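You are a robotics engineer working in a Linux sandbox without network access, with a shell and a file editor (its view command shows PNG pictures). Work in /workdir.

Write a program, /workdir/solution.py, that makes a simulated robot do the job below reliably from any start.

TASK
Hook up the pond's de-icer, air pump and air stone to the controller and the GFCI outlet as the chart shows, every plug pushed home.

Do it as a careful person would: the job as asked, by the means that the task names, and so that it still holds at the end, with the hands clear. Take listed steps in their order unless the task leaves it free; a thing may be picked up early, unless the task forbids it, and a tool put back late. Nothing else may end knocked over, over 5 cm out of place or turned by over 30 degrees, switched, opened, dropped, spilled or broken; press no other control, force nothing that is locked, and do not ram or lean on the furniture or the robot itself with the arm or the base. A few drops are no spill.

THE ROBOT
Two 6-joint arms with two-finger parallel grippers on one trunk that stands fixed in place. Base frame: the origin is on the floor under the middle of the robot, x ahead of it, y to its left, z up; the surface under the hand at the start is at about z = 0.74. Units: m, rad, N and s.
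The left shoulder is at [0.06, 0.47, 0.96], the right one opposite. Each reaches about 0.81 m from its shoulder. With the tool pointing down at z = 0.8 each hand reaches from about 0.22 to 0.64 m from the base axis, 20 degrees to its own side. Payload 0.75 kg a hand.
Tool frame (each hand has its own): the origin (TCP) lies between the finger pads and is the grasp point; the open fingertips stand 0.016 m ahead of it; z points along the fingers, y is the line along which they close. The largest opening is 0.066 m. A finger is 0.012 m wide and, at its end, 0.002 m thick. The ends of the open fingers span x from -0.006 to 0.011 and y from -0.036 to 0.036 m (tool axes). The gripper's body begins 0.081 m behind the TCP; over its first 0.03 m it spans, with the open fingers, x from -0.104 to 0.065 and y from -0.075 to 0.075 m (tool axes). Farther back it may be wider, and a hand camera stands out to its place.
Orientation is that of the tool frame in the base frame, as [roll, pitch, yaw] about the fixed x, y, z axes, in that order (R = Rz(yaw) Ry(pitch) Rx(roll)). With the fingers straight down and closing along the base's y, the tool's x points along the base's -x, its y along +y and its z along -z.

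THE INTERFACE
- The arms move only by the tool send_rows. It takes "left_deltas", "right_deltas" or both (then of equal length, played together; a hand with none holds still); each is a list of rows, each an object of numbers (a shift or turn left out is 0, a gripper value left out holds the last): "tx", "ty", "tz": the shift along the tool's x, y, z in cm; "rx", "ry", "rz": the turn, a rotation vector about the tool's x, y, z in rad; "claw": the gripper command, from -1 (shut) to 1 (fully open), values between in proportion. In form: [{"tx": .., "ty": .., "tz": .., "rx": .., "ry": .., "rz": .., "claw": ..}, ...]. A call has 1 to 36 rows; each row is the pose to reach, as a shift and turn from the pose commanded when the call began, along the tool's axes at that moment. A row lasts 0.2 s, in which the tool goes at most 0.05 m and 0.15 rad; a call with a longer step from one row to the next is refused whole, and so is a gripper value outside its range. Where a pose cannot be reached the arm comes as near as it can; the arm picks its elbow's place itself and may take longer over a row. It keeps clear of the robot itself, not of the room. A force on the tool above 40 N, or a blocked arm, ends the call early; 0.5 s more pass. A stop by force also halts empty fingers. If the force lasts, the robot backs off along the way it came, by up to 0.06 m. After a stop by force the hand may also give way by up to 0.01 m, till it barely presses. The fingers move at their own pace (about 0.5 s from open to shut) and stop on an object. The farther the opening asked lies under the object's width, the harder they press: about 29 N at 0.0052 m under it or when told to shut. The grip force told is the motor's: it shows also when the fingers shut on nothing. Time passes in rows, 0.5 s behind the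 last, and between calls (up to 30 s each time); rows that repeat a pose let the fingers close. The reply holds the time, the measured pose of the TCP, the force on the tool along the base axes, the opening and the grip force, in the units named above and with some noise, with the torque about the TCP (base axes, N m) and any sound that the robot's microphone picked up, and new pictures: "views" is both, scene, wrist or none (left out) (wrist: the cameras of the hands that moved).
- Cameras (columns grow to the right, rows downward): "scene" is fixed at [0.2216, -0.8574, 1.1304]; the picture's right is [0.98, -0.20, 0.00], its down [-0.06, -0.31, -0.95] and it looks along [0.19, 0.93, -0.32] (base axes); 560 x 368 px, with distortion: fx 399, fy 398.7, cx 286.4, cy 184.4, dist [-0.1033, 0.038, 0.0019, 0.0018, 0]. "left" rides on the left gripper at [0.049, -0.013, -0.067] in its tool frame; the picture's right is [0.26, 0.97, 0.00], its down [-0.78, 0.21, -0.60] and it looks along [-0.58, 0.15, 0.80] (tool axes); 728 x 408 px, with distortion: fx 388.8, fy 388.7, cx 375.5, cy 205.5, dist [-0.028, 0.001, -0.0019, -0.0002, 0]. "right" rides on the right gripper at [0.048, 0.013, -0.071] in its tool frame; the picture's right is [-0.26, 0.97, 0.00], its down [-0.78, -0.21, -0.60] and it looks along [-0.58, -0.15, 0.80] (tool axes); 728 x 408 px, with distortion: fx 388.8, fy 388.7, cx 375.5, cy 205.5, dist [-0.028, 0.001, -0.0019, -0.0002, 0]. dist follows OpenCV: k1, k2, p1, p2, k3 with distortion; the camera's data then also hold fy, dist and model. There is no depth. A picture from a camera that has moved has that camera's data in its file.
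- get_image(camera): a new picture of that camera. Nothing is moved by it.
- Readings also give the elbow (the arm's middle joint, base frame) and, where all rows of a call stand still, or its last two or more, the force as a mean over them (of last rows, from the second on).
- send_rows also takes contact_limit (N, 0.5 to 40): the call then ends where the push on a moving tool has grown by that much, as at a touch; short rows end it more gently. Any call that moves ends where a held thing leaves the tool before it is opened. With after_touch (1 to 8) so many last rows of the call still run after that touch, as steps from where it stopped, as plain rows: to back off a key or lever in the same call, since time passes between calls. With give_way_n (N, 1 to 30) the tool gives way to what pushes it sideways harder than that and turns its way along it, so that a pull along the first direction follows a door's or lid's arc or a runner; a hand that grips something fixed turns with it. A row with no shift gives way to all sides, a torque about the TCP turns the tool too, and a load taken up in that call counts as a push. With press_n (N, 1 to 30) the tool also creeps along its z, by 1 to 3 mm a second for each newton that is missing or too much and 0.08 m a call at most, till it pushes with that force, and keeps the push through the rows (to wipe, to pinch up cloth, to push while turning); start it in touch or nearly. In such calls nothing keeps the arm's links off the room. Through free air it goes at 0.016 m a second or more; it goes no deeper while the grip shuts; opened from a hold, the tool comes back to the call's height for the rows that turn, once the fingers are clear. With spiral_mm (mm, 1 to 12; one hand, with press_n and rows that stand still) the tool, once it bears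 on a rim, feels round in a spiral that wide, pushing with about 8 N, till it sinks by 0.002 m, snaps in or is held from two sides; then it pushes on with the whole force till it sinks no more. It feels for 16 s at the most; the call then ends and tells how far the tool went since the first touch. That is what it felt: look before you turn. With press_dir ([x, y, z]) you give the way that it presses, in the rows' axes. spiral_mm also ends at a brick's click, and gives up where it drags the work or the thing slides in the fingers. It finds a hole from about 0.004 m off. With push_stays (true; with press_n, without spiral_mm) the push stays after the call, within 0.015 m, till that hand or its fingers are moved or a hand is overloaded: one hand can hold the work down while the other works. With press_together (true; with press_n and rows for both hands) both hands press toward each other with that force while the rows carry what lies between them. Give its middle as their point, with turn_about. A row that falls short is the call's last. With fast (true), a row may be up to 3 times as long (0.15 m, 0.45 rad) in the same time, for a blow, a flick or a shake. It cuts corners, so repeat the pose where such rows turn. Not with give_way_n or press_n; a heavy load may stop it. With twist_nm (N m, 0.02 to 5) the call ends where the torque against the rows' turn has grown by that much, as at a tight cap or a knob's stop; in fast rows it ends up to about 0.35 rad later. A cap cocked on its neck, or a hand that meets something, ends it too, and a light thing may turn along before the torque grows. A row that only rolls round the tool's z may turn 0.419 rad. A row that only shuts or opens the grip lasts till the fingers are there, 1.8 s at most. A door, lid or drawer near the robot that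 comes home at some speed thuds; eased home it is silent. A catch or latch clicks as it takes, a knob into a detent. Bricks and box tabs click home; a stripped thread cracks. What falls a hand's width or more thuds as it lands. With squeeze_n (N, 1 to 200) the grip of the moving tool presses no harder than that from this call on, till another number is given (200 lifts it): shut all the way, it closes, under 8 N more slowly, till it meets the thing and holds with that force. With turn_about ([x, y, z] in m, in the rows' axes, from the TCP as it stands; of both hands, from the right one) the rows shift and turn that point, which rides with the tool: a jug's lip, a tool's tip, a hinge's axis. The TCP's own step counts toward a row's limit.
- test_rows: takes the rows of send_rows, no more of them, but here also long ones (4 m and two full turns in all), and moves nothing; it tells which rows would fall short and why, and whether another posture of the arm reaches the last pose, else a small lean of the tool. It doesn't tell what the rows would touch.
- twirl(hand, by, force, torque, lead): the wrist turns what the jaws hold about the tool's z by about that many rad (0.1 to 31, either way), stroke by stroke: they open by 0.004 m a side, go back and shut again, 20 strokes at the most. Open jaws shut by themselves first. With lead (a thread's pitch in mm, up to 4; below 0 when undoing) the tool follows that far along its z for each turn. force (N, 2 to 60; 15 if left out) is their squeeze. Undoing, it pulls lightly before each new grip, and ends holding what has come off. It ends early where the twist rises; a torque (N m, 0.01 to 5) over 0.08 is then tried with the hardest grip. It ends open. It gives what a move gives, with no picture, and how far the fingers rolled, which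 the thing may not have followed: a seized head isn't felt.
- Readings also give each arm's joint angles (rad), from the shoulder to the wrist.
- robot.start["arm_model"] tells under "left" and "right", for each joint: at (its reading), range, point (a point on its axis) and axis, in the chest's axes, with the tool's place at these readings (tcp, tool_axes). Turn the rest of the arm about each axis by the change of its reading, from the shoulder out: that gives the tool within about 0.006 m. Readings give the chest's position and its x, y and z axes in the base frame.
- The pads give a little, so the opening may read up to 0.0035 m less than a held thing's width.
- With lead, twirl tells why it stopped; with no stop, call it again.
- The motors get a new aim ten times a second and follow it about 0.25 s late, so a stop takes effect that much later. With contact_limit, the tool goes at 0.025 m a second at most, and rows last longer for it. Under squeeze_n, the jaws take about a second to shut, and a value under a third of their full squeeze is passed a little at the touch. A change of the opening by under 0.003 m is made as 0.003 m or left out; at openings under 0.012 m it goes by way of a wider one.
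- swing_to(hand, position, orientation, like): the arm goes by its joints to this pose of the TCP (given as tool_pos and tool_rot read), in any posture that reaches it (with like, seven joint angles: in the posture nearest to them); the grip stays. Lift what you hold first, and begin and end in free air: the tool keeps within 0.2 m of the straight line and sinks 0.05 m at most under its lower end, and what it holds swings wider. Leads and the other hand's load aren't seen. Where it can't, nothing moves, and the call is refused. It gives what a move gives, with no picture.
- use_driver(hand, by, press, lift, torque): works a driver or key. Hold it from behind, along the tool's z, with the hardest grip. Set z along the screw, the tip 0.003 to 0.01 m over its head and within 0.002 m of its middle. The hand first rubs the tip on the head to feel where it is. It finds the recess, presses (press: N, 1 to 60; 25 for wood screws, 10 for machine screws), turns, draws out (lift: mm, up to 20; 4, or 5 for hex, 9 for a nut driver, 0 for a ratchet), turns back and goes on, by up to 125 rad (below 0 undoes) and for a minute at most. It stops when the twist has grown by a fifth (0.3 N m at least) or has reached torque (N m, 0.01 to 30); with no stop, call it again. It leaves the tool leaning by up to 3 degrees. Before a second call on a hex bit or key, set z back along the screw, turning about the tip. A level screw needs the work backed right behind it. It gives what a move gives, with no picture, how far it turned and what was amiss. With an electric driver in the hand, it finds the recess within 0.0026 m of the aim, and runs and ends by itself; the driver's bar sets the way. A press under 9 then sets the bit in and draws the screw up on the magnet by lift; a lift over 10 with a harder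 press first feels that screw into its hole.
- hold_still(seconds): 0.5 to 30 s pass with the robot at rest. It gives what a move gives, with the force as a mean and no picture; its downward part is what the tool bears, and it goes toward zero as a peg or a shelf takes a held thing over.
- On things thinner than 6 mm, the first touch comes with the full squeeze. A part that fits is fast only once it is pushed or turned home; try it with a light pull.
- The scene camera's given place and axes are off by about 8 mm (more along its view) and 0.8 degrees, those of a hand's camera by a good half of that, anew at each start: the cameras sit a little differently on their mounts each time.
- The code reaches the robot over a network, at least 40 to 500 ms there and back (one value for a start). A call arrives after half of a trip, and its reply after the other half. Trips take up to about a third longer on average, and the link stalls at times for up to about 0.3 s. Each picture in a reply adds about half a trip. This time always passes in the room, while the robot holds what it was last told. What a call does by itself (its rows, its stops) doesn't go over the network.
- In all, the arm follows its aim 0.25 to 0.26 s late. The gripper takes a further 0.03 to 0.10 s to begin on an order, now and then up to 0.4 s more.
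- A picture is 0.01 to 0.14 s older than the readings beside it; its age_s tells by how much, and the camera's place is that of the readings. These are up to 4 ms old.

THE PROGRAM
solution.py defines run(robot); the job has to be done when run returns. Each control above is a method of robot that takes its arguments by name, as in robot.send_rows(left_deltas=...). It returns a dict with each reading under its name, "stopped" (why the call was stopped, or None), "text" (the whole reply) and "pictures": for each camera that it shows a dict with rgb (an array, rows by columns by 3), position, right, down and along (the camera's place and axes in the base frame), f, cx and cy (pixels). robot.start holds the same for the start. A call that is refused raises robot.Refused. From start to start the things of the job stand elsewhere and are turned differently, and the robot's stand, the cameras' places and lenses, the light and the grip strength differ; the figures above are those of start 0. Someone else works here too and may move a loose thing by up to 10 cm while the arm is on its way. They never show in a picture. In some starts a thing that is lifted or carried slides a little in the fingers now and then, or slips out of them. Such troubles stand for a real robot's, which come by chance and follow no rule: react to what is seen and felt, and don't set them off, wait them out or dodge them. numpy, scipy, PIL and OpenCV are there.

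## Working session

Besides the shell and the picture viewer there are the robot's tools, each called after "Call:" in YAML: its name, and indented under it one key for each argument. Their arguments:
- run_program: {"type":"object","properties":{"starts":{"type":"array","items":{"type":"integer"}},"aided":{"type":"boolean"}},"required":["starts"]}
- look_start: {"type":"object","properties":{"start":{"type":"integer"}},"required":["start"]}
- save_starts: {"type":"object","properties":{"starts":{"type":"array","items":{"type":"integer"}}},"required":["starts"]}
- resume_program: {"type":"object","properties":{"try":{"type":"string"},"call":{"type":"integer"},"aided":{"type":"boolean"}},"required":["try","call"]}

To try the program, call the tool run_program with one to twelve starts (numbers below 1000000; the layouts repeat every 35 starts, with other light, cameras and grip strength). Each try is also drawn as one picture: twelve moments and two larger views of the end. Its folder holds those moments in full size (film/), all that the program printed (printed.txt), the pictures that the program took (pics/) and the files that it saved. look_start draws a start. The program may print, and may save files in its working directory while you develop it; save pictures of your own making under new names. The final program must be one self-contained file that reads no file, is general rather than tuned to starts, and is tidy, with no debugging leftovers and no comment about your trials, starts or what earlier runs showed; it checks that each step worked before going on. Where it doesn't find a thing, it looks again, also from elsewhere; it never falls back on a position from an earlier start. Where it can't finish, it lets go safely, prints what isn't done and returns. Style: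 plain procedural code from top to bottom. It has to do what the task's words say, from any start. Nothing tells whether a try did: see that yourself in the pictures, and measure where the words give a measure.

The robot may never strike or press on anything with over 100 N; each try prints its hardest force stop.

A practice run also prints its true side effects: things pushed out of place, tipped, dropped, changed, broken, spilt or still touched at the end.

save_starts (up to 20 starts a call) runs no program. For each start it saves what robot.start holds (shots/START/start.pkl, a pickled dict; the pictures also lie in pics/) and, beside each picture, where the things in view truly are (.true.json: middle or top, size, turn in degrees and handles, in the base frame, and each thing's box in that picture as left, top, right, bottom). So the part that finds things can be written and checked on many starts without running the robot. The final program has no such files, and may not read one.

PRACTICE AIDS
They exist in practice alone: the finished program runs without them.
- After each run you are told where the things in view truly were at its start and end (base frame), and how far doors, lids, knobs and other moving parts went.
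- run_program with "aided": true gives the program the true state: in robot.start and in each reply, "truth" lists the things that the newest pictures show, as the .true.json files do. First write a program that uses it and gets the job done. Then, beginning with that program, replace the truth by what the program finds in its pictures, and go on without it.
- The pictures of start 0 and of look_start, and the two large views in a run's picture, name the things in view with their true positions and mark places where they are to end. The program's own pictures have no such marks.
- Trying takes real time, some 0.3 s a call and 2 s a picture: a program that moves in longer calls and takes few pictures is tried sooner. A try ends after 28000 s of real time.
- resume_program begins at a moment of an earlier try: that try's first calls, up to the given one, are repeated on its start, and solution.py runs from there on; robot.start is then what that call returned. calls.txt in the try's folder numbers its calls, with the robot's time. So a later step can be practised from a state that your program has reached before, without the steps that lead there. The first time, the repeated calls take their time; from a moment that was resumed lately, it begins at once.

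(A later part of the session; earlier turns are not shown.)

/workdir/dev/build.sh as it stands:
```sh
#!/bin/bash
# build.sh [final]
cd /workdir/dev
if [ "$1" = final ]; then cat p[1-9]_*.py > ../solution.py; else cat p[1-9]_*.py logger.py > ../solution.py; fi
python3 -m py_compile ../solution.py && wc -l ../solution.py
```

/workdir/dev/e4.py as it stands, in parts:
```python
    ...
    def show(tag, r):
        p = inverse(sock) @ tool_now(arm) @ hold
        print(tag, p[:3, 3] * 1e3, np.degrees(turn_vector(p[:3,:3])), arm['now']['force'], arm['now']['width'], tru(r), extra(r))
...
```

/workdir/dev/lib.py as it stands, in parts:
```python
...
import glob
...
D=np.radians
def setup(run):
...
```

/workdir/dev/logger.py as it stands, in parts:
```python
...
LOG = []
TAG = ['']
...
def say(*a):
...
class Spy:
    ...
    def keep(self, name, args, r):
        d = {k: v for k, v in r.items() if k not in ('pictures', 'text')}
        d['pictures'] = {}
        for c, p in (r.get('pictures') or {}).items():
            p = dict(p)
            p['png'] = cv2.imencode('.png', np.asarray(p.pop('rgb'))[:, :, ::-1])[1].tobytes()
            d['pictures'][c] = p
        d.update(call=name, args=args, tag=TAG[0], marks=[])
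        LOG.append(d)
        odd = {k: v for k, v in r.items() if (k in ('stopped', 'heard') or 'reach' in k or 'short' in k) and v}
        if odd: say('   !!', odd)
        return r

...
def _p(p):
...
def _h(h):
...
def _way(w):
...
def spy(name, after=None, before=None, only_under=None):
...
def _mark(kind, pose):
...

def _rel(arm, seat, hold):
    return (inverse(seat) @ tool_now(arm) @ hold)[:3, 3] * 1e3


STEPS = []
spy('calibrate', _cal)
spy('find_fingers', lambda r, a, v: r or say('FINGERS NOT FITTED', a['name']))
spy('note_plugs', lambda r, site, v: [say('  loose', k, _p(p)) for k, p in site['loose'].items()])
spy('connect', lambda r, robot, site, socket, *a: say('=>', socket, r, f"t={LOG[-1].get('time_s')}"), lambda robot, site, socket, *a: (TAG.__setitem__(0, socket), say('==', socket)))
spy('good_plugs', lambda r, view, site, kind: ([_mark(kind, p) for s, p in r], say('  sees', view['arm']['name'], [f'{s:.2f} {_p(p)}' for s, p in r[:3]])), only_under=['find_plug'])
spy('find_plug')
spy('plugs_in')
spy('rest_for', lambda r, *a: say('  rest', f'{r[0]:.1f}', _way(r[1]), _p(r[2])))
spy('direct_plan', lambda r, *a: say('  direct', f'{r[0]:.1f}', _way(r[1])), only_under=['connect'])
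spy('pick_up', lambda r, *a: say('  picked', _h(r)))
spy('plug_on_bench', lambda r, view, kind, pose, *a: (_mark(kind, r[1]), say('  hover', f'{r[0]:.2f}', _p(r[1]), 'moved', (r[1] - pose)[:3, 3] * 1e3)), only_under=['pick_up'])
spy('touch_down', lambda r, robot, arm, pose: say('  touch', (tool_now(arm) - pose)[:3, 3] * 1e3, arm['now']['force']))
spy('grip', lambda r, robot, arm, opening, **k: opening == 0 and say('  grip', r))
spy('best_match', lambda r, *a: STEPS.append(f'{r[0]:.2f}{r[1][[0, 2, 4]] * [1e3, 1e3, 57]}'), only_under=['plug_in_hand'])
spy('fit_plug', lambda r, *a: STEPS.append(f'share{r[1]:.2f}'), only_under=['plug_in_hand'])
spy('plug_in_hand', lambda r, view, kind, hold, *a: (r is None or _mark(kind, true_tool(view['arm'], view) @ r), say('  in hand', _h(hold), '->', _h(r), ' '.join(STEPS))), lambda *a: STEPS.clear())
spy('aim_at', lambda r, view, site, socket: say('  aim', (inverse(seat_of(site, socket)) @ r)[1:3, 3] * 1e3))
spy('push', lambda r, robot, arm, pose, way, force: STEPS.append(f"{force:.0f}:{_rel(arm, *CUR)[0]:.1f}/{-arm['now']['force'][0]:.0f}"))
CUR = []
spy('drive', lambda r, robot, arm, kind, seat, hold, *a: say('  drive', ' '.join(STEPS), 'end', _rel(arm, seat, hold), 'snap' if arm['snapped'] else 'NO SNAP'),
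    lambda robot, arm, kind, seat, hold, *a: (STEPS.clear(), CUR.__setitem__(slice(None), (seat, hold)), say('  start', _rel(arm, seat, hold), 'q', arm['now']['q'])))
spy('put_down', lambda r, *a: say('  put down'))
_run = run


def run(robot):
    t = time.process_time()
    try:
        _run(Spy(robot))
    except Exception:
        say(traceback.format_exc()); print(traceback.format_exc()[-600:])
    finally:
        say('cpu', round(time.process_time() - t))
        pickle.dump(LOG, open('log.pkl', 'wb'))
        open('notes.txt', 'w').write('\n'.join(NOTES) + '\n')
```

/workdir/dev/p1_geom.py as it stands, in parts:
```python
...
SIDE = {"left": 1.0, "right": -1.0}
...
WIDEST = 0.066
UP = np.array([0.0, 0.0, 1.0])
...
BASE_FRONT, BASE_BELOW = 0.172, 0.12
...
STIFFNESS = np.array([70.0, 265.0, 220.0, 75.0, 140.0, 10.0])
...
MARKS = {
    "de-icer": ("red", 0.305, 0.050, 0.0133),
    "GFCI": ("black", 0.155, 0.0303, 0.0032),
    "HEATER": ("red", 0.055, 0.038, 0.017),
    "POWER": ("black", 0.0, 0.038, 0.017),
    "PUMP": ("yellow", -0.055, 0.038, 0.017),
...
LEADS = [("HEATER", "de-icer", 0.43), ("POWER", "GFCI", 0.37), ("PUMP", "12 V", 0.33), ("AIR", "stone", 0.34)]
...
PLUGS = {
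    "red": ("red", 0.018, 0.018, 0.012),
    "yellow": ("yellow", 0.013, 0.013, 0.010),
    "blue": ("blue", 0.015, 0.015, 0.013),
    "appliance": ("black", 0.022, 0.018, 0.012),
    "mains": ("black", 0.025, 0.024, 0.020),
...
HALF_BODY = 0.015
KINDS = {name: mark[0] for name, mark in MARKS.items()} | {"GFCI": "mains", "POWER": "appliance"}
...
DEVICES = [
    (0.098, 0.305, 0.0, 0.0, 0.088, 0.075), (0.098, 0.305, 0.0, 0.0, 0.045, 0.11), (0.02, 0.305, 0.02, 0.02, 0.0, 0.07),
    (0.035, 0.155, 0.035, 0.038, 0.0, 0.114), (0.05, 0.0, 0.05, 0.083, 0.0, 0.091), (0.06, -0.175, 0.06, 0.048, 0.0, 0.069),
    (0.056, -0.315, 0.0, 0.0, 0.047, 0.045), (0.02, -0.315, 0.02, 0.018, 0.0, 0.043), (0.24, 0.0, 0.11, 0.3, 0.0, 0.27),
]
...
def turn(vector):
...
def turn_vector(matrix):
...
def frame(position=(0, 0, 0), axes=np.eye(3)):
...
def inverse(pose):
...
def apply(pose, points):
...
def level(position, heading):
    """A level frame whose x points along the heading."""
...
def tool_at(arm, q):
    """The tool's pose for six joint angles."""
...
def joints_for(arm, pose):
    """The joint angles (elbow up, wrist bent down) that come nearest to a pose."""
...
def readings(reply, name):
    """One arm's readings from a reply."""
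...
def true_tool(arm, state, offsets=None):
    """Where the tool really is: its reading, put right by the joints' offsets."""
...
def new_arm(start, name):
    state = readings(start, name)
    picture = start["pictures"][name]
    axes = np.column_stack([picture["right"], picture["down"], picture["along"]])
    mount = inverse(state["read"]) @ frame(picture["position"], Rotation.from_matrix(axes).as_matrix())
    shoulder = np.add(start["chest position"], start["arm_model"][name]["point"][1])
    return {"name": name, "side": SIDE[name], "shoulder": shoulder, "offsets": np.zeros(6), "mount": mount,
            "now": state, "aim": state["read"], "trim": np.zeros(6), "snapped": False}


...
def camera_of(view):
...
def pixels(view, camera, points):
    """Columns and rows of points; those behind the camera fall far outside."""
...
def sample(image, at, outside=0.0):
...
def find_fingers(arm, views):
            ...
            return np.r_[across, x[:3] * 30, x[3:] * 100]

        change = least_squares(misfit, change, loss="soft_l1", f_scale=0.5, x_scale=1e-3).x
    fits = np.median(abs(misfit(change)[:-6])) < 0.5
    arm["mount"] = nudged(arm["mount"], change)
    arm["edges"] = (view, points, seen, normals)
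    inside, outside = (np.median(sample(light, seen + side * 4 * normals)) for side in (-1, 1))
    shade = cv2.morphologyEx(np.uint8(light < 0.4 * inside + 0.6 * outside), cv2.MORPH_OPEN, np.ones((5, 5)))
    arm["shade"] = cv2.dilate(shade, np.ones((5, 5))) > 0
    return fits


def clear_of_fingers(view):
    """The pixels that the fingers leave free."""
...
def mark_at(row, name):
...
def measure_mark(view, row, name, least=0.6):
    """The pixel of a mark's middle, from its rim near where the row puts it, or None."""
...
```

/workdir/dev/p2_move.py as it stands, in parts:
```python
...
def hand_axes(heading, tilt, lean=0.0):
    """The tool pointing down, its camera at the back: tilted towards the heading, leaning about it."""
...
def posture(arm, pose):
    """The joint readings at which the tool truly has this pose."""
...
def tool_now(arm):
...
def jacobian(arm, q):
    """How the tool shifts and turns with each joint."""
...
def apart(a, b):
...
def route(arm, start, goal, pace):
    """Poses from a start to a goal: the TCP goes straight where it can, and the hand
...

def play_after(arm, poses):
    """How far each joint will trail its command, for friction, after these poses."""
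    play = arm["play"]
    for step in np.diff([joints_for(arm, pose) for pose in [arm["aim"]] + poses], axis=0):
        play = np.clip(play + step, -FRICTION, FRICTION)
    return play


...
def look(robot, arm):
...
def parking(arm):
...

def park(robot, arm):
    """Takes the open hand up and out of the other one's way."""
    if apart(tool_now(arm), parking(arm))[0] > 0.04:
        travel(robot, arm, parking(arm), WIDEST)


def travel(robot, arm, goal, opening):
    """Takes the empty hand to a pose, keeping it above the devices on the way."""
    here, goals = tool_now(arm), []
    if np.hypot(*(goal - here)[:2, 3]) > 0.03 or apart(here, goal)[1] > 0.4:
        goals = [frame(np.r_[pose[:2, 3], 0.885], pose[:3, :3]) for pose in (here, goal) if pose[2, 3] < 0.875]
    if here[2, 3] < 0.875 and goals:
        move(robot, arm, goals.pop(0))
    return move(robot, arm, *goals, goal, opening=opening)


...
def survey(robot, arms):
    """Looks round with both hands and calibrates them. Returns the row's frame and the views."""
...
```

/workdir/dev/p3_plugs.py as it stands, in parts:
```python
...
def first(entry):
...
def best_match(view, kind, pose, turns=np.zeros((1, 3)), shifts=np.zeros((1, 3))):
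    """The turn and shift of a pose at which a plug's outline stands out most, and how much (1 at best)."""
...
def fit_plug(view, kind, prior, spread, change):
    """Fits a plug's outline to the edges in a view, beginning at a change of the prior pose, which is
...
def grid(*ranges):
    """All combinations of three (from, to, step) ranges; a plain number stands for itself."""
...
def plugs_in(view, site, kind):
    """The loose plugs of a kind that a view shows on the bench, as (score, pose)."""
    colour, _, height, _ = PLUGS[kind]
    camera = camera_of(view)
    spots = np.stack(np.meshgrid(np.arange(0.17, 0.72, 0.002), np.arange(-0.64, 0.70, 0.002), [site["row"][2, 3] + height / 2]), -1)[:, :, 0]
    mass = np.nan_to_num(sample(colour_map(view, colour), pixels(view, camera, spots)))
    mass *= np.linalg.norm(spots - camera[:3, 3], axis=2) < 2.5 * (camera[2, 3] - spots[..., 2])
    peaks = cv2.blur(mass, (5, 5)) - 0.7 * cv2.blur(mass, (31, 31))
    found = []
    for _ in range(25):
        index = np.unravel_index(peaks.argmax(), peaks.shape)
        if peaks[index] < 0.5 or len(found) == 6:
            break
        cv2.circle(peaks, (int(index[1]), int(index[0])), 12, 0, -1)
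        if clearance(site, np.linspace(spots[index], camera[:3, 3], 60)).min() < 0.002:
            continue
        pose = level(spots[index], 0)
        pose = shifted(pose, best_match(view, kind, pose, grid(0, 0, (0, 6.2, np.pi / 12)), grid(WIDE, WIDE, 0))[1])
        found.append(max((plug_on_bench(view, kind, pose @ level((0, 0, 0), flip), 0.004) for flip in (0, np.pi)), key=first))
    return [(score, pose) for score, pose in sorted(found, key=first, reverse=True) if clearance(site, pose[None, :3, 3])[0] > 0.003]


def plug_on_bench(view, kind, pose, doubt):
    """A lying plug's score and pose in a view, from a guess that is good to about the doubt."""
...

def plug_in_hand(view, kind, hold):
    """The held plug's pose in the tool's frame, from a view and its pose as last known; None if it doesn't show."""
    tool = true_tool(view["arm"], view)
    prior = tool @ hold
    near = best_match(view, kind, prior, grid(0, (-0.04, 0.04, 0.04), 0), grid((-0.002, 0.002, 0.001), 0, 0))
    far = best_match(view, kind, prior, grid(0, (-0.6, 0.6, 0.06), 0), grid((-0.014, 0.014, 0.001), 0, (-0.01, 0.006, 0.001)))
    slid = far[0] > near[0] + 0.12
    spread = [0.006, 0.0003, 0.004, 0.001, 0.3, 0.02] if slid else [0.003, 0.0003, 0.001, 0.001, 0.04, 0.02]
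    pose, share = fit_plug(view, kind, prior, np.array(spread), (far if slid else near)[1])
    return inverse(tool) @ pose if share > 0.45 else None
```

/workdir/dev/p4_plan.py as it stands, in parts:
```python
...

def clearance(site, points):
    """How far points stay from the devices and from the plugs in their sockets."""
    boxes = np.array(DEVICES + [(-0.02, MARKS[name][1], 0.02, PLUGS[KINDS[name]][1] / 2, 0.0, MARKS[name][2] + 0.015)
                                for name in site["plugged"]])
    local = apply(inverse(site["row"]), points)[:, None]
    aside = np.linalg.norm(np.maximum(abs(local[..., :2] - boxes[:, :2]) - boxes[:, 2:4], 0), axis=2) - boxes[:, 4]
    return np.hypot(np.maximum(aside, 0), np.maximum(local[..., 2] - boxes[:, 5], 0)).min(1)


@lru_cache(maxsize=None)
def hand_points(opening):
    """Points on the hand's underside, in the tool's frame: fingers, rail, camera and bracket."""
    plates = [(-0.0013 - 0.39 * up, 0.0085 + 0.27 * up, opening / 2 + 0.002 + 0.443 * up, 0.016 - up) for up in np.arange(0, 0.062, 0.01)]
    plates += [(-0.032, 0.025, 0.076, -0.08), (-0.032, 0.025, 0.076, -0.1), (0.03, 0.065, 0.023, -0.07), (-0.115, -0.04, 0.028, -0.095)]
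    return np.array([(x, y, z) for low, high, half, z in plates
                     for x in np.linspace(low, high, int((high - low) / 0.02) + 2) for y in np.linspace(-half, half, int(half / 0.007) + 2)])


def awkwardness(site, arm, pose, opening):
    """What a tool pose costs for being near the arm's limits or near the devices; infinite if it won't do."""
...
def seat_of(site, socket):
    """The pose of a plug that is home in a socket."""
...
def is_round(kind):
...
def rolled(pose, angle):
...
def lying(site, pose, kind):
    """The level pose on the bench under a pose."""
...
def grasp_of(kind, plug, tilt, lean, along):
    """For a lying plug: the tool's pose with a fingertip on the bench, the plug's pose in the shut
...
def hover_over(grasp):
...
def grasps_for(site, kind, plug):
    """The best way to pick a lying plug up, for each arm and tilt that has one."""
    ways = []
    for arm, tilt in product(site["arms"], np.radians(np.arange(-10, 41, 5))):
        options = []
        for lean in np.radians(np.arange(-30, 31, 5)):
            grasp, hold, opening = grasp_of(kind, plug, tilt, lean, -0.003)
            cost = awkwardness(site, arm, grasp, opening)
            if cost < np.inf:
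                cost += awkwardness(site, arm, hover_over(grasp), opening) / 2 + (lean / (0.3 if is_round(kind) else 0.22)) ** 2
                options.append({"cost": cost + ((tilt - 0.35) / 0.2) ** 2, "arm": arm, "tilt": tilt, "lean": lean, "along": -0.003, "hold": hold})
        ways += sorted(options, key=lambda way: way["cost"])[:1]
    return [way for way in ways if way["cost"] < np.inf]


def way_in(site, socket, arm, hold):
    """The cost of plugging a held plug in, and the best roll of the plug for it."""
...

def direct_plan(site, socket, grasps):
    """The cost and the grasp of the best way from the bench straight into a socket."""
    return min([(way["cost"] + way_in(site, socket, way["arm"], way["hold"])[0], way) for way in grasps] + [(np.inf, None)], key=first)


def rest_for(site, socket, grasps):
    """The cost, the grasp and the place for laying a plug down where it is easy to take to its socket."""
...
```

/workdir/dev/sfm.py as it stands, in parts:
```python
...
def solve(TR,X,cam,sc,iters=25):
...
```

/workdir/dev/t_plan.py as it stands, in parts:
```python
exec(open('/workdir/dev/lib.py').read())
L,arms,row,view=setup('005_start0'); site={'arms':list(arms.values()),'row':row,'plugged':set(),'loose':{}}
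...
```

View /workdir/tmp/v.png

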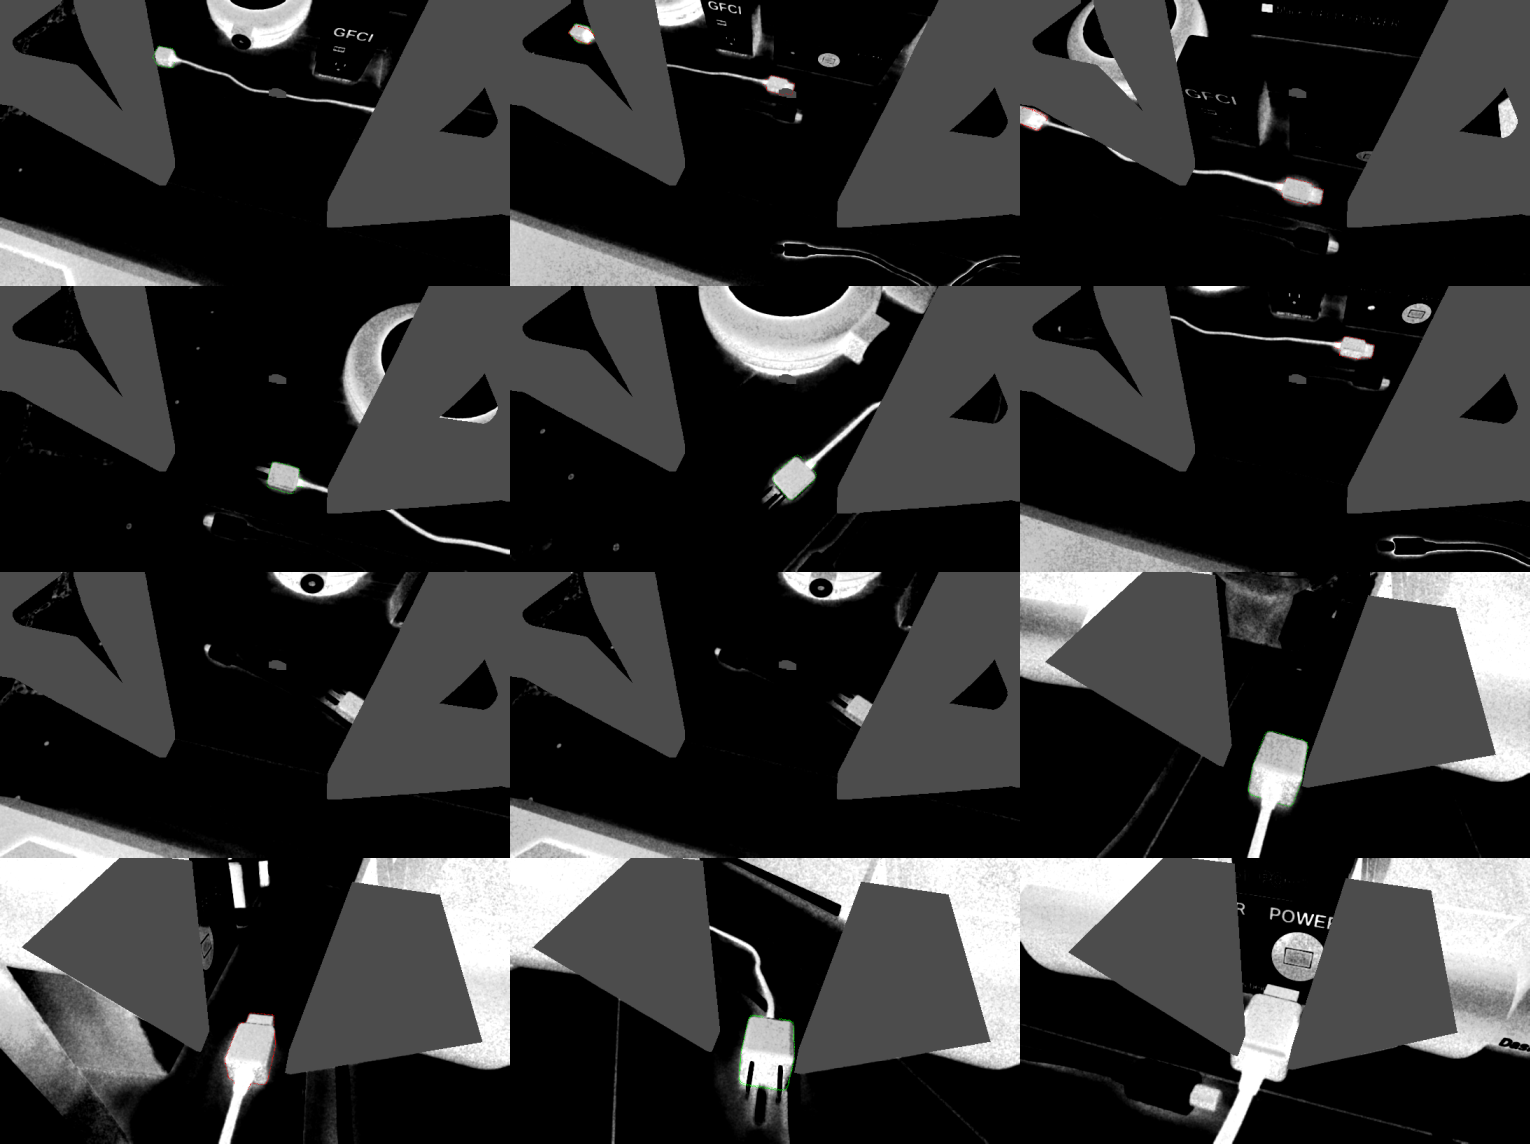

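```bash
cd /workdir && cp -r dev tmp/dev_v1 && cat > dev/edit.py <<'EOF'
import re
def sub(path, old, new):
    path='/workdir/dev/'+path
    s=open(path).read()
    assert s.count(old)==1, (path, old[:60], s.count(old))
    open(path,'w').write(s.replace(old,new))
def func(path, name, new):
    """replace (or delete, new='') a top-level function"""
    path='/workdir/dev/'+path
    s=open(path).read()
    m=re.search(r'^def '+name+r'\(.*?(?=\n\n\n|\n*\Z)',s,re.S|re.M)
    assert m,(path,name)
    end=m.end()
    if not new: end=min(end+3,len(s))
    open(path,'w').write(s[:m.start()]+new.strip('\n')+s[end:])
P1,P2,P3,P4,P5='p1_geom.py','p2_move.py','p3_plugs.py','p4_plan.py','p5_act.py'
EOF
python3 - <<'EOF'
import sys; sys.path.insert(0,'/workdir/dev')
from edit import *
sub(P1,'''    arm["shade"] = cv2.dilate(shade, np.ones((5, 5))) > 0
''','''    _, patches, sizes, _ = cv2.connectedComponentsWithStats(shade)
    arm["shade"] = cv2.dilate(shade * (sizes[patches, cv2.CC_STAT_AREA] > 5000), np.ones((5, 5))) > 0
''')
sub(P1,'"trim": np.zeros(6), "snapped": False}','"astray": True, "trim": np.zeros(6), "snapped": False}')
func(P2,'play_after','')
func(P2,'command','''
def command(robot, arm, poses, opening=None):
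    """Sends poses as rows and keeps track of the arm. Tells whether all of them ran."""
    name = arm["name"]
    for begin in range(0, len(poses), 30):
        part, rows = poses[begin:begin + 30], []
        for pose in part:
            step = inverse(arm["aim"]) @ pose
            numbers = np.r_[100 * step[:3, 3], turn_vector(step[:3, :3])]
            rows.append(dict(zip(("tx", "ty", "tz", "rx", "ry", "rz"), map(float, numbers))))
            if opening is not None:
                rows[-1]["claw"] = float(np.clip(2 * opening / WIDEST - 1, -1, 1))
        reply = robot.send_rows(**{name + "_deltas": rows}, views="none")
        arm["now"], arm["aim"] = readings(reply, name), part[-1]
        arm["snapped"] |= any(sound in str(reply.get("heard")) for sound in ("snap", "click"))
        if reply["stopped"] or any("out of reach" in key for key in reply):
            arm["aim"], arm["astray"] = arm["now"]["read"], True
            return False
    return True
''')
func(P2,'move','''
def move(robot, arm, *goals, opening=None, pace=0.04):
    """Takes the tool through true poses, as nearly as its soft joints follow."""
    poses = [arm["aim"]]
    for goal in goals:
        poses += route(arm, poses[-1], tool_at(arm, posture(arm, goal)), pace)
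    return command(robot, arm, poses[1:] + poses[-1:], opening)


def trimmed(arm, pose):
    """The command for a true pose, allowing for what the creeping tool was found to trail by."""
    aim = tool_at(arm, posture(arm, pose))
    return frame(aim[:3, 3] + arm["trim"][:3], turn(arm["trim"][3:]) @ aim[:3, :3])
''')
func(P2,'settle','''
def creep(robot, arm, goal, way, stations, point=(0, 0, 0)):
    """Steers a point of the tool along a line through a goal, by stations (mm past the goal). It only ever
    goes forward, so that the joints' friction stays the same, and ends where something holds it up."""
    arm["trim"] = np.zeros(6)
    for number, station in enumerate(stations):
        target = frame(way * station / 1000) @ goal
        if not command(robot, arm, route(arm, arm["aim"], trimmed(arm, target), 0.012)):
            return
        error = apply(target, point) - apply(tool_now(arm), point)
        if station > -4:
            if error @ way > 0.0028 or arm["snapped"]:
                return
            error -= (error @ way) * way
        elif number < 2:
            arm["trim"][3:] += 0.8 * turn_vector(target[:3, :3] @ tool_now(arm)[:3, :3].T)
        arm["trim"][:3] = np.clip(arm["trim"][:3] + (0.6 if number else 0.9) * error, -0.02, 0.02)
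''')
func(P2,'grip','''
def grip(robot, arm, opening):
    """Sets the fingers and returns the opening that they reach."""
    command(robot, arm, [arm["aim"]] * 4, opening)
    return arm["now"]["width"]
''')
func(P2,'push','''
def push(robot, arm, pose, seat, force):
    """Makes the tool, held up near a pose, push along a seat's axis. The soft waist needs a command far to
    the side for that; only as much side force is let in, at the socket, as keeps this command in bounds."""
    q = joints_for(arm, trimmed(arm, pose))
    moves, lever = jacobian(arm, q), apply(seat, (HALF_BODY, 0, 0)) - pose[:3, 3]
    across = np.cross(UP, seat[:3, 0]) * np.sign(pose[1, 3] - arm["shoulder"][1])
    for side_force in np.arange(0, force + 0.1, 0.5):
        load = force * seat[:3, 0] + side_force * across
        order = q + moves.T @ np.r_[load, np.cross(lever, load)] / STIFFNESS
        if apart(tool_at(arm, order), tool_at(arm, q))[0] < 0.072:
            break
    start = joints_for(arm, arm["aim"])
    count = int(abs(order - start).max() / 0.02) + 1
    poses = [tool_at(arm, start + (order - start) * (i + 1) / count) for i in range(count)]
    return command(robot, arm, poses + poses[-1:])
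''')
func(P2,'strain',''); func(P2,'relax','')
func(P2,'park','''
def park(robot, arm):
    """Takes the open hand up and out of the other one's way. A swing there makes its commanded pose known."""
    if apart(tool_now(arm), parking(arm))[0] > 0.04:
        travel(robot, arm, parking(arm), WIDEST)
    if arm["astray"]:
        pose = parking(arm)
        reply = robot.swing_to(hand=arm["name"], position=pose[:3, 3].tolist(),
                               orientation=Rotation.from_matrix(pose[:3, :3]).as_euler("xyz").tolist(),
                               like=np.insert(joints_for(arm, pose), 2, 0).tolist())
        arm["now"], arm["aim"], arm["astray"] = readings(reply, arm["name"]), pose, False
''')
sub(P2,'''        goals = [frame(np.r_[pose[:2, 3], 0.885], pose[:3, :3]) for pose in (here, goal) if pose[2, 3] < 0.875]
''','''        goals = [frame(np.r_[pose[:2, 3], 0.895], pose[:3, :3]) for pose in (here, goal) if pose[2, 3] < 0.875]
''')

# ---- seeing
func(P3,'plug_in_hand','''
def wholly_shown(view, pose):
    """Tells whether a view has all of a lying plug, from its cord to its nose, clear of the fingers."""
    spots = apply(pose, grid((-0.032, 0.032, 0.008), (-0.012, 0.012, 0.012), 0))
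    return sample(clear_of_fingers(view), pixels(view, camera_of(view), spots)).min() > 0.99


def plug_in_hand(view, kind, hold):
    """The held plug's pose in the tool's frame, from a view and its pose as last known; None if it doesn't show."""
    tool = true_tool(view["arm"], view)
    prior = tool @ hold
    near = best_match(view, kind, prior, grid(0, (-0.04, 0.04, 0.04), 0), grid((-0.002, 0.002, 0.001), 0, 0))
    far = best_match(view, kind, prior, grid(0, (-0.6, 0.6, 0.06), 0), grid((-0.014, 0.014, 0.001), 0, (-0.01, 0.006, 0.001)))
    slid = far[0] > near[0] + 0.12
    spread = [0.006, 0.0003, 0.004, 0.001, 0.3, 0.02] if slid else [0.003, 0.0003, 0.001, 0.001, 0.04, 0.02]
    pose, share = fit_plug(view, kind, prior, np.array(spread), (far if slid else near)[1])
    along, _, over = apply(inverse(pose) @ tool, (0.003, 0, 0.016))
    return inverse(tool) @ pose if share > 0.45 and max(near[0], far[0]) > 0.6 and abs(along) < 0.018 and over < 0.005 else None


def gap_at(view, kind, seat):
    """How far the plug in a socket stands out of it in a view; None if no plug shows there."""
    score, change = best_match(view, kind, seat, shifts=grid((-0.014, 0.002, 0.001), (-0.001, 0.001, 0.001), 0))
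    pose, share = fit_plug(view, kind, seat, np.array([0.01, 0.001, 0.0005, 0.001, 0.02, 0.02]), change)
    return -(inverse(seat) @ pose)[0, 3] if score > 0.4 and share > 0.4 else None
''')

# ---- planning
func(P4,'clearance','''
def clearance(site, points):
    """How far points stay from the devices, the plugs in their sockets and the robot's base."""
    boxes = np.array(DEVICES + [(-0.02, MARKS[name][1], 0.02, PLUGS[KINDS[name]][1] / 2, 0.0, MARKS[name][2] + 0.015)
                                for name in site["plugged"]])
    local = apply(inverse(site["row"]), points)[:, None]
    aside = np.linalg.norm(np.maximum(abs(local[..., :2] - boxes[:, :2]) - boxes[:, 2:4], 0), axis=2) - boxes[:, 4]
    devices = np.hypot(np.maximum(aside, 0), np.maximum(local[..., 2] - boxes[:, 5], 0)).min(1)
    beyond = np.maximum(points[:, ::2] - (BASE_FRONT, site["arms"][0]["shoulder"][2] - BASE_BELOW), 0)
    return np.minimum(devices, np.linalg.norm(beyond, axis=1))
''')
sub(P4,'(0.03, 0.065, 0.023, -0.07), (-0.115','(0.03, 0.065, 0.023, -0.07),\n               (0.03, 0.067, 0.023, -0.097), (-0.115')
sub(P4,'for lean in np.radians(np.arange(-30, 31, 5)):','for lean in np.radians(np.arange(-40, 41, 5)):')
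sub(P4,'''def direct_plan(''','''def from_behind(site, socket):
    """The best way to take a plug in its socket by the sleeve behind its body: the arm, the plug's roll
    and its pose in the hand when the fingers' front edges bear on the body."""
    options, others = [], dict(site, plugged=site["plugged"] - {socket})
    for arm, tilt in product(site["arms"], (0.2, 0.35, 0.5)):
        hold = frame((-0.0038, 0, 0.009), hand_axes(0, tilt).T) @ frame((HALF_BODY, 0, 0))
        for roll in (-0.3, 0, 0.3):
            pose = rolled(seat_of(site, socket), roll) @ inverse(hold)
            cost = awkwardness(others, arm, pose, 0.03) + awkwardness(others, arm, hover_over(pose), 0.03)
            cost += ((tilt - 0.35) / 0.15) ** 2 + (roll / 0.3) ** 2 + 10 * abs(pose[1, 3] - arm["shoulder"][1])
            options.append((cost, arm, roll, hold))
    return min(options, key=first)[1:]


def direct_plan(''')
EOF
cat > dev/p5_act.py <<'EOF'


# ---------------------------------------------------------------- finding plugs

def mate_of(socket):
    """The socket at the other end of a socket's lead, and the distance between that lead's plugs."""
    for inner, outer, length in LEADS:
        if socket in (inner, outer):
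            return (outer if socket == inner else inner), length


def likely_plugs(view, site, kind):
    """What may be plugs of a kind in a view, as (score, pose), best first. A partly hidden one scores low."""
    found = [(score, pose) for score, pose in plugs_in(view, site, kind) if score > 0.55]
    if found and not is_round(kind):
        rivals = [entry for entry in plugs_in(view, site, "mains" if kind == "appliance" else "appliance") if wholly_shown(view, entry[1])]
        found = [(score, pose) for score, pose in found
                 if not any(other > score and apart(pose, there)[0] < 0.025 for other, there in rivals)]
    return sorted(((score * (1 if wholly_shown(view, pose) else 0.75), pose) for score, pose in found), key=first, reverse=True)


def note_plugs(site, views):
    """Notes where the survey shows the plug for each socket."""
    for inner, outer, _ in LEADS:
        found = {kind: sorted((entry for view in views for entry in likely_plugs(view, site, kind) if entry[0] > 0.62), key=first, reverse=True)
                 for kind in {KINDS[inner], KINDS[outer]}}
        ends = [pose for _, pose in found[KINDS[inner]][:1]]
        ends += [pose for _, pose in found[KINDS[outer]] if all(apart(pose, end)[0] > 0.05 for end in ends)][:1]
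        sockets = [inner, outer] if found[KINDS[inner]] else [outer]
        if KINDS[inner] == KINDS[outer] and ends:
            outward = np.sign(MARKS[outer][1])
            ends.sort(key=lambda pose: outward * pose[1, 3])
        site["loose"].update(zip(sockets, ends))


def use(robot, site, arm):
    """Clears the way for one arm, and parks this one too if it has lost track of its command."""
    for other in site["arms"]:
        if other is not arm or other["astray"]:
            park(robot, other)


def look_at(robot, site, point, distance, heading):
    """A view of a point, from about a distance and between the open fingers of the hand that has it easiest."""
    options = []
    for arm, turned, tipped, scale in product(site["arms"], (0, -0.5, 0.5), (0, 0.2, 0.4), (1.0, 0.8, 0.6, 1.3)):
        axes = hand_axes(heading + turned, tipped - 0.25)
        pose = frame(point - axes @ (arm["mount"][:3, 3] + scale * distance * np.array([-0.48, 0, 0.88])), axes)
        cost = awkwardness(site, arm, pose, WIDEST) + abs(turned) + 3 * tipped + 4 * abs(scale - 1)
        cost += 0.5 * (apart(tool_now(arm), parking(arm))[0] < 0.04) + 2 * abs(point[1] - arm["shoulder"][1])
        options.append((cost, arm, pose))
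    cost, arm, pose = min(options, key=first)
    if cost == np.inf:
        return None
    use(robot, site, arm)
    travel(robot, arm, pose, WIDEST)
    return look(robot, arm)


def find_plug(robot, site, socket):
    """Looks for a socket's plug: first where it should lie, then all over the bench, and closer
    at whatever is doubtful. None if it doesn't show."""
    kind, (mate, length) = KINDS[socket], mate_of(socket)
    front = lying(site, seat_of(site, socket) @ frame((-0.13, 0, 0)), kind)
    expected = site["loose"].get(socket, front)[:3, 3]
    anchor = lying(site, seat_of(site, mate) @ frame((-0.08, 0, 0)), kind)[:3, 3]
    sweep = [np.array([x, y, expected[2]]) for x in (0.42, 0.27) for y in np.arange(-0.5, 0.61, 0.18)]
    if mate in site["plugged"]:
        expected = anchor + (expected - anchor) * min(1, (length - 0.11) / np.linalg.norm(expected - anchor))
        sweep = [point for point in sweep if np.linalg.norm(point - anchor) < length + 0.05]
    sweep.sort(key=lambda point: np.linalg.norm(point - expected))
    looks, doubtful = [(point, 0.36, 0.0) for point in [expected] + sweep], []
    while looks:
        view = look_at(robot, site, *looks.pop(0))
        found = likely_plugs(view, site, kind) if view else []
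        if mate in site["plugged"]:
            found = [entry for entry in found if np.linalg.norm(entry[1][:3, 3] - anchor) < length + 0.05]
        elif mate in site["loose"] and KINDS[mate] == kind and len(looks) > 6:
            found = [entry for entry in found if np.linalg.norm(entry[1][:3, 3] - expected) < apart(entry[1], site["loose"][mate])[0]]
        if found and found[0][0] > 0.78:
            return found[0][1]
        for score, pose in found[:1]:
            before = sum(apart(pose, there)[0] < 0.04 for _, there in doubtful)
            doubtful.append((score, pose))
            if before < 2:
                looks.insert(0, (pose[:3, 3], 0.26, -np.sign(pose[1, 3]) * before))
    return max(doubtful, key=first)[1] if doubtful else None


# --------------------------------------------------------------- handling plugs

def holding(arm, kind):
    return abs(arm["now"]["width"] - PLUGS[kind][1] + 0.001) < 0.0025


def let_go(robot, arm):
    """Opens the fingers a little and draws the hand back."""
    grip(robot, arm, max(arm["now"]["width"] + 0.01, 0.022))
    move(robot, arm, frame(UP * 0.01) @ tool_now(arm) @ frame((0, 0, -0.055)), pace=0.02)


def pick_up(robot, site, kind, plug, way):
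    """Picks a lying plug up. Returns its pose in the hand, or None with the hand empty."""
    arm, shape = way["arm"], (way["tilt"], way["lean"], way["along"])
    grasp, hold, opening = grasp_of(kind, plug, *shape)
    use(robot, site, arm)
    travel(robot, arm, hover_over(grasp), opening)
    score, plug = plug_on_bench(look(robot, arm), kind, plug, 0.008)
    grasp = grasp_of(kind, level(plug[:3, 3], np.arctan2(plug[1, 0], plug[0, 0])), *shape)[0]
    if score < 0.6 or awkwardness(site, arm, grasp, opening) == np.inf:
        return None
    arm["snapped"] = False
    creep(robot, arm, grasp, grasp[:3, 2], (-30, -24, -18, -11, -5, -1, 2, 4, 6, 8, 10), (0, 0, 0.016))
    grip(robot, arm, 0)
    if holding(arm, kind):
        hold = hold @ frame(((inverse(tool_now(arm) @ hold) @ plug)[0, 3], 0, 0))
        move(robot, arm, frame(UP * 0.01) @ tool_now(arm) @ frame((0, 0, -0.03)), pace=0.012)
        seen = plug_in_hand(look(robot, arm), kind, hold) if holding(arm, kind) else None
        if seen is not None:
            return seen
        if arm["now"]["width"] > 0.003:
            move(robot, arm, frame(UP * 0.002) @ grasp, pace=0.012)
    let_go(robot, arm)
    return None


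def carry(robot, site, arm, hold, target):
    """Takes the held plug away from the devices, over the leads and down to a pose."""
    row, here = site["row"], tool_now(arm) @ hold
    goals = []
    for pose in (here, target):
        x, y, _ = apply(inverse(row), pose[:3, 3])
        goals.append(frame(apply(row, [min(x, -0.085), y, 0.072]), pose[:3, :3]) @ inverse(hold))
    move(robot, arm, *goals, target @ inverse(hold), pace=0.022)


def put_down(robot, site, socket, arm, hold, place):
    """Lays the held plug on the bench."""
    carry(robot, site, arm, hold, frame(UP * 0.025) @ place)
    arm["snapped"] = False
    creep(robot, arm, place @ inverse(hold), -UP, (-14, -8, -3, 0, 2, 4, 6, 8))
    let_go(robot, arm)
    site["loose"][socket] = place


def aim_at(view, site, socket):
    """The seat of a socket, put right by where its mark shows in a view."""
    row, seat = site["row"], seat_of(site, socket)
    seen = measure_mark(view, row, socket, 0.35)
    if seen is None:
        return seat
    camera, middle = camera_of(view), mark_at(row, socket)
    slopes = (pixels(view, camera, middle + 0.001 * row[:3, 1:3].T) - pixels(view, camera, middle)).T / 0.001
    return seat @ frame(np.r_[0, np.linalg.solve(slopes, seen - pixels(view, camera, middle))])


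def past(arm, seat, hold):
    """How far the held plug has got past its seat; below zero while it stands out."""
    return (inverse(seat) @ tool_now(arm) @ hold)[0, 3]


def drive(robot, arm, seat, hold, force, most):
    """Pushes the held plug straight along its seat's axis, harder whenever it lags, until it snaps home or
    the force has reached the most. Returns that force."""
    while force <= most and not arm["snapped"]:
        before = past(arm, seat, hold)
        if before > 0.004 or arm["now"]["width"] < 0.002:
            break
        if not push(robot, arm, seat @ frame((before + 0.0015, 0, 0)) @ inverse(hold), seat, force):
            break
        force += 2.0 if past(arm, seat, hold) - before < 0.001 and not arm["snapped"] else 0.0
    return force


def ease_off(robot, arm, seat, hold, force):
    """Gives a plug that has snapped home a last push, and takes the force off."""
    for load in ([force] if arm["snapped"] else []) + [0.0]:
        push(robot, arm, seat @ frame((past(arm, seat, hold), 0, 0)) @ inverse(hold), seat, load)


def plug_in(robot, site, socket, arm, hold):
    """Takes the held plug to its socket and pushes it in as far as the grip on its body allows. The hand ends empty."""
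    kind = KINDS[socket]
    nose, roll = PLUGS[kind][3], way_in(site, socket, arm, hold)[1]
    before = rolled(seat_of(site, socket) @ frame((-0.065, 0, 0.004)), roll)
    carry(robot, site, arm, hold, before)
    for left, up in [(0, 0), (0, 0), (0, 1.5), (0, -1.5), (1.5, 0), (-1.5, 0), (0, 3), (0, -3)]:
        view = look(robot, arm)
        seen = plug_in_hand(view, kind, hold) if holding(arm, kind) else None
        if seen is None:
            break
        hold = seen
        cost, roll = way_in(site, socket, arm, hold)
        if cost == np.inf:
            break
        seat = rolled(aim_at(view, site, socket) @ frame((0, left / 1000, up / 1000)), roll)
        arm["snapped"] = False
        creep(robot, arm, seat @ frame((-nose, 0, 0)) @ inverse(hold), seat[:3, 0],
              (-27, -19, -13, -9, -6, -4, -2, 0, 2, 4, 6, 8, 10), apply(hold, (HALF_BODY + nose, 0, 0)))
        touch = past(arm, seat, hold)
        force = drive(robot, arm, seat, hold, 2.0, 7.0)
        inside = past(arm, seat, hold) > min(touch + 0.0015, 0.003 - nose)
        if inside:
            force = drive(robot, arm, seat, hold, force, 14.0)
            inside = past(arm, seat, hold) > 0.003 - nose
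        ease_off(robot, arm, seat, hold, force)
        if inside:
            site["plugged"].add(socket)
            site["loose"].pop(socket, None)
            if arm["snapped"]:
                site["home"].add(socket)
            let_go(robot, arm)
            return
        move(robot, arm, frame(UP * 0.006) @ before @ inverse(hold), pace=0.015)
    place = rest_for(site, socket, [{"cost": 0, "arm": arm, "hold": hold}])[2]
    if arm["now"]["width"] > 0.003 and place is not None:
        put_down(robot, site, socket, arm, hold, place)
    else:
        site["loose"].pop(socket, None)
        let_go(robot, arm)


def inspect(robot, site, socket):
    """Looks at the plug in a socket and notes whether it is in and home. Returns its seat and its gap."""
    arm, roll, hold = from_behind(site, socket)
    use(robot, site, arm)
    travel(robot, arm, hover_over(rolled(seat_of(site, socket) @ frame((-0.01, 0, 0)), roll) @ inverse(hold)), 0.044)
    view = look(robot, arm)
    seat = aim_at(view, site, socket)
    gap = gap_at(view, KINDS[socket], seat)
    if gap is None:
        site["plugged"].discard(socket)
    if gap is None or gap > 0.0028:
        site["home"].discard(socket)
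    return seat, gap


def push_home(robot, site, socket):
    """Takes a plug that stands out of its socket by its sleeve and pushes against its body until it is home."""
    seat, gap = inspect(robot, site, socket)
    if gap is None:
        return
    if gap < 0.0012 and socket in site["pushed"]:
        site["home"].add(socket)
        return
    arm, roll, hold = from_behind(site, socket)
    seat = rolled(seat, roll)
    goal = seat @ frame((-gap - 0.0015, 0, 0)) @ inverse(hold)
    move(robot, arm, frame(-0.017 * seat[:3, 0]) @ goal, opening=0.028, pace=0.015)
    arm["snapped"] = False
    creep(robot, arm, goal, seat[:3, 0], (-12, -8, -5, -2, 0))
    if 0.003 < grip(robot, arm, 0) < PLUGS[KINDS[socket]][1] + 0.002:
        force = drive(robot, arm, seat, hold, 8.0, 34.0)
        ease_off(robot, arm, seat, hold, min(force, 34.0))
        site["pushed"].add(socket)
        if arm["snapped"]:
            site["home"].add(socket)
    let_go(robot, arm)


def fetch(robot, site, socket):
    """Finds a socket's plug and plugs it in, or lays it down better where it lies awkwardly.
    Tells whether it found the plug and a way to it."""
    kind, plug = KINDS[socket], find_plug(robot, site, socket)
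    if plug is None:
        return False
    plug = site["loose"][socket] = lying(site, plug, kind)
    grasps = grasps_for(site, kind, plug)
    cost, way = direct_plan(site, socket, grasps)
    place = None
    if cost > 16:
        _, way, place = rest_for(site, socket, grasps)
    if way is None:
        return False
    hold = pick_up(robot, site, kind, plug, way)
    if hold is not None and place is not None:
        put_down(robot, site, socket, way["arm"], hold, place)
    elif hold is not None:
        plug_in(robot, site, socket, way["arm"], hold)
    return True


def connect(robot, site, socket):
    """Works at one socket until its plug is home, or for so many attempts."""
    for _ in range(6):
        if socket in site["home"]:
            return
        if socket in site["plugged"]:
            push_home(robot, site, socket)
        elif not fetch(robot, site, socket):
            return


def run(robot):
    arms = [new_arm(robot.start, name) for name in SIDE]
    row, views = survey(robot, arms)
    site = {"arms": arms, "row": row, "loose": {}, "plugged": set(), "pushed": set(), "home": set()}
    note_plugs(site, [view for view in views if view["read"][2, 3] > 0.95])
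    inner = sorted((lead[0] for lead in LEADS), key=lambda socket: -site["loose"].get(socket, np.eye(4))[0, 3])
    for _ in range(2):
        for socket in inner + ["GFCI", "de-icer", "12 V", "stone"]:
            connect(robot, site, socket)
        for socket in MARKS:
            if socket in site["plugged"]:
                inspect(robot, site, socket)
        if len(site["home"]) == len(MARKS):
            break
    for arm in arms:
        park(robot, arm)
    print("not home:", [socket for socket in MARKS if socket not in site["home"]])
EOF
python3 - <<'EOF'
s=open('/workdir/dev/logger.py').read()
a=s.index("def _rel("); b=s.index("_run = run")
s=s[:a]+'''def _rel(arm, seat, hold):
    return (inverse(seat) @ tool_now(arm) @ hold)[:3, 3] * 1e3


def _f(v):
    return '(' + ','.join(f'{x:.1f}' for x in v) + ')'


STEPS, CUR = [], []
spy('calibrate', _cal)
spy('find_fingers', lambda r, a, v: r or say('FINGERS NOT FITTED', a['name']))
spy('note_plugs', lambda r, site, v: [say('  loose', k, _p(p)) for k, p in site['loose'].items()])
spy('connect', lambda r, robot, site, socket, *a: socket in site['home'] or say('=> FAILED', socket), lambda robot, site, socket, *a: (TAG.__setitem__(0, socket), socket in site['home'] or say('==', socket, f"t={max(d.get('time_s') or 0 for d in LOG)}")))
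spy('likely_plugs', lambda r, view, site, kind: ([_mark(kind, p) for s, p in r], say('  sees', view['arm']['name'], [f'{s:.2f} {_p(p)}' for s, p in r[:2]])), only_under=['find_plug'])
for _n in ('find_plug', 'plugs_in', 'fetch', 'plug_in'): spy(_n)
spy('rest_for', lambda r, *a: say('  rest', f'{r[0]:.1f}', _way(r[1]), _p(r[2])))
spy('direct_plan', lambda r, *a: say('  direct', f'{r[0]:.1f}', _way(r[1])), only_under=['fetch'])
spy('pick_up', lambda r, *a: r is None and say('  NOT picked'))
spy('plug_on_bench', lambda r, view, kind, pose, *a: (_mark(kind, r[1]), say('  hover', f'{r[0]:.2f}', _p(r[1]), 'moved', (r[1] - pose)[:3, 3] * 1e3)), only_under=['pick_up'])


def _creep_at(r, robot, arm, *a, **k):
    goal, way, point = CUR
    e = (apply(tool_now(arm), point) - apply(goal, point)) * 1e3
    side = goal[:3, 1]
    STEPS.append(_f([e @ way, e @ side, e @ np.cross(way, side)]))


spy('command', _creep_at, only_under=['creep'])
spy('creep', lambda r, *a: say('  creep', ' '.join(STEPS[-6:])), lambda robot, arm, goal, way, st, point=(0, 0, 0): (STEPS.clear(), CUR.__setitem__(slice(None), (goal, way, point))))
spy('grip', lambda r, robot, arm, opening, **k: opening == 0 and say('  grip', r))
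spy('best_match', lambda r, *a: STEPS.append(f'{r[0]:.2f}' + _f(r[1][[0, 2, 4]] * [1e3, 1e3, 57])), only_under=['plug_in_hand', 'gap_at'])
spy('fit_plug', lambda r, view, kind, *a: (STEPS.append(f'share{r[1]:.2f}'), _mark(kind, r[0])), only_under=['plug_in_hand', 'gap_at'])
spy('plug_in_hand', lambda r, view, kind, hold, *a: say('  in hand', _h(r), ' '.join(STEPS)), lambda *a: STEPS.clear())
spy('gap_at', lambda r, *a: say('  gap', TAG[0], None if r is None else f'{r * 1e3:.1f}', ' '.join(STEPS)), lambda *a: STEPS.clear())
spy('inspect', None, lambda robot, site, socket: TAG.__setitem__(0, socket))
spy('aim_at', lambda r, view, site, socket: say('  aim', (inverse(seat_of(site, socket)) @ r)[1:3, 3] * 1e3), only_under=['plug_in'])
spy('push', lambda r, robot, arm, pose, seat, force: STEPS.append(f"{force:.0f}:{_rel(arm, *CUR)[0]:.1f}"), only_under=['drive'])
spy('drive', lambda r, robot, arm, seat, hold, *a: STEPS and say('  drive', ' '.join(STEPS), 'end', _f(_rel(arm, seat, hold)), 'F', _f(arm['now']['force']), 'SNAP' if arm['snapped'] else ''),
    lambda robot, arm, seat, hold, *a: (STEPS.clear(), CUR.__setitem__(slice(None), (seat, hold))))
spy('put_down', lambda r, *a: say('  put down'))
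'''+s[b:]
s=s.replace("if (k in ('stopped', 'heard') or 'reach' in k or 'short' in k) and v}","if (k in ('stopped', 'heard') or 'reach' in k or 'short' in k) and v and v != 'snap'}")
open('/workdir/dev/logger.py','w').write(s)
EOF
dev/build.sh && python3 -m pyflakes solution.py 2>/dev/null | head; grep -n "sag\|touching\|FRICTION\|settle" dev/p*.py
```

```text
1355 ../solution.py
```

```bash
cd /workdir && python3 - <<'EOF'
import sys,re; sys.path.insert(0,'/workdir/dev')
from edit import *
s=open('/workdir/dev/p5_act.py').read()
s=re.sub(r' *arm\["snapped"\] = False\n','',s)
open('/workdir/dev/p5_act.py','w').write(s)
sub(P2,'    arm["trim"] = np.zeros(6)\n','    arm["trim"], arm["snapped"] = np.zeros(6), False\n')
EOF
dev/build.sh; cat > dev/t_smoke.py <<'EOF'
import sys; sys.path.insert(0,'/workdir/dev')
from lib import *
L,arms,row,view=setup('009_start0')
site={'arms':list(arms.values()),'row':row,'plugged':set(MARKS),'loose':{}}
for s in MARKS:
    a,roll,hold=from_behind(site,s); print(s,a['name'],roll,np.degrees(np.arcsin(hold[2,0])))
for i,s in ((119,'PUMP'),(183,'POWER'),(202,'POWER'),(412,'AIR'),(412,'PUMP'),(251,'12 V')):
    v=view(i); print(i,s,gap_at(v,KINDS[s],aim_at(v,site,s)))
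site['plugged']=set()
t=time.time(); g=grasps_for(site,'blue',level((0.228,-0.197,0.7465),D(-132))); print(time.time()-t,[(w['arm']['name'],round(w['cost'],1),np.degrees(w['tilt']).round(),np.degrees(w['lean']).round()) for w in g])
print([(s,p[:3,3]) for s,p in likely_plugs(view(89),site,'appliance')])
EOF
OMP_NUM_THREADS=1 python3 dev/t_smoke.py
```

```text
1351 ../solution.py
de-icer left 0 20.05352282957881
GFCI left 0 20.05352282957881
HEATER left 0 20.05352282957881
POWER left 0 20.05352282957881
PUMP right 0 20.05352282957881
12 V right 0 20.05352282957881
AIR right 0 20.05352282957881
stone right 0 20.05352282957881
119 PUMP None
183 POWER None
202 POWER None
412 AIR None
412 PUMP None
251 12 V None
0.10606122016906738 [('left', np.float64(8.6), np.float64(40.0), np.float64(15.0)), ('right', np.float64(11.7), np.float64(-5.0), np.float64(-35.0)), ('right', np.float64(4.4), np.float64(0.0), np.float64(-15.0)), ('right', np.float64(2.7), np.float64(5.0), np.float64(-15.0)), ('right', np.float64(2.1), np.float64(10.0), np.float64(-20.0)), ('right', np.float64(1.6), np.float64(15.0), np.float64(-20.0)), ('right', np.float64(1.6), np.float64(20.0), np.float64(-20.0)), ('right', np.float64(2.0), np.float64(25.0), np.float64(-20.0)), ('right', np.float64(2.8), np.float64(30.0), np.float64(-20.0)), ('right', np.float64(3.9), np.float64(35.0), np.float64(-25.0)), ('right', np.float64(4.6), np.float64(40.0), np.float64(10.0))]
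[(np.float64(0.9600469801161025), array([0.47, 0.12, 0.75])), (np.float64(0.9598897298177083), array([0.47, 0.12, 0.75])), (np.float64(0.7159612932775774), array([0.48, 0.48, 0.75])), (np.float64(0.6501391581152423), array([0.48, 0.48, 0.75]))]
```

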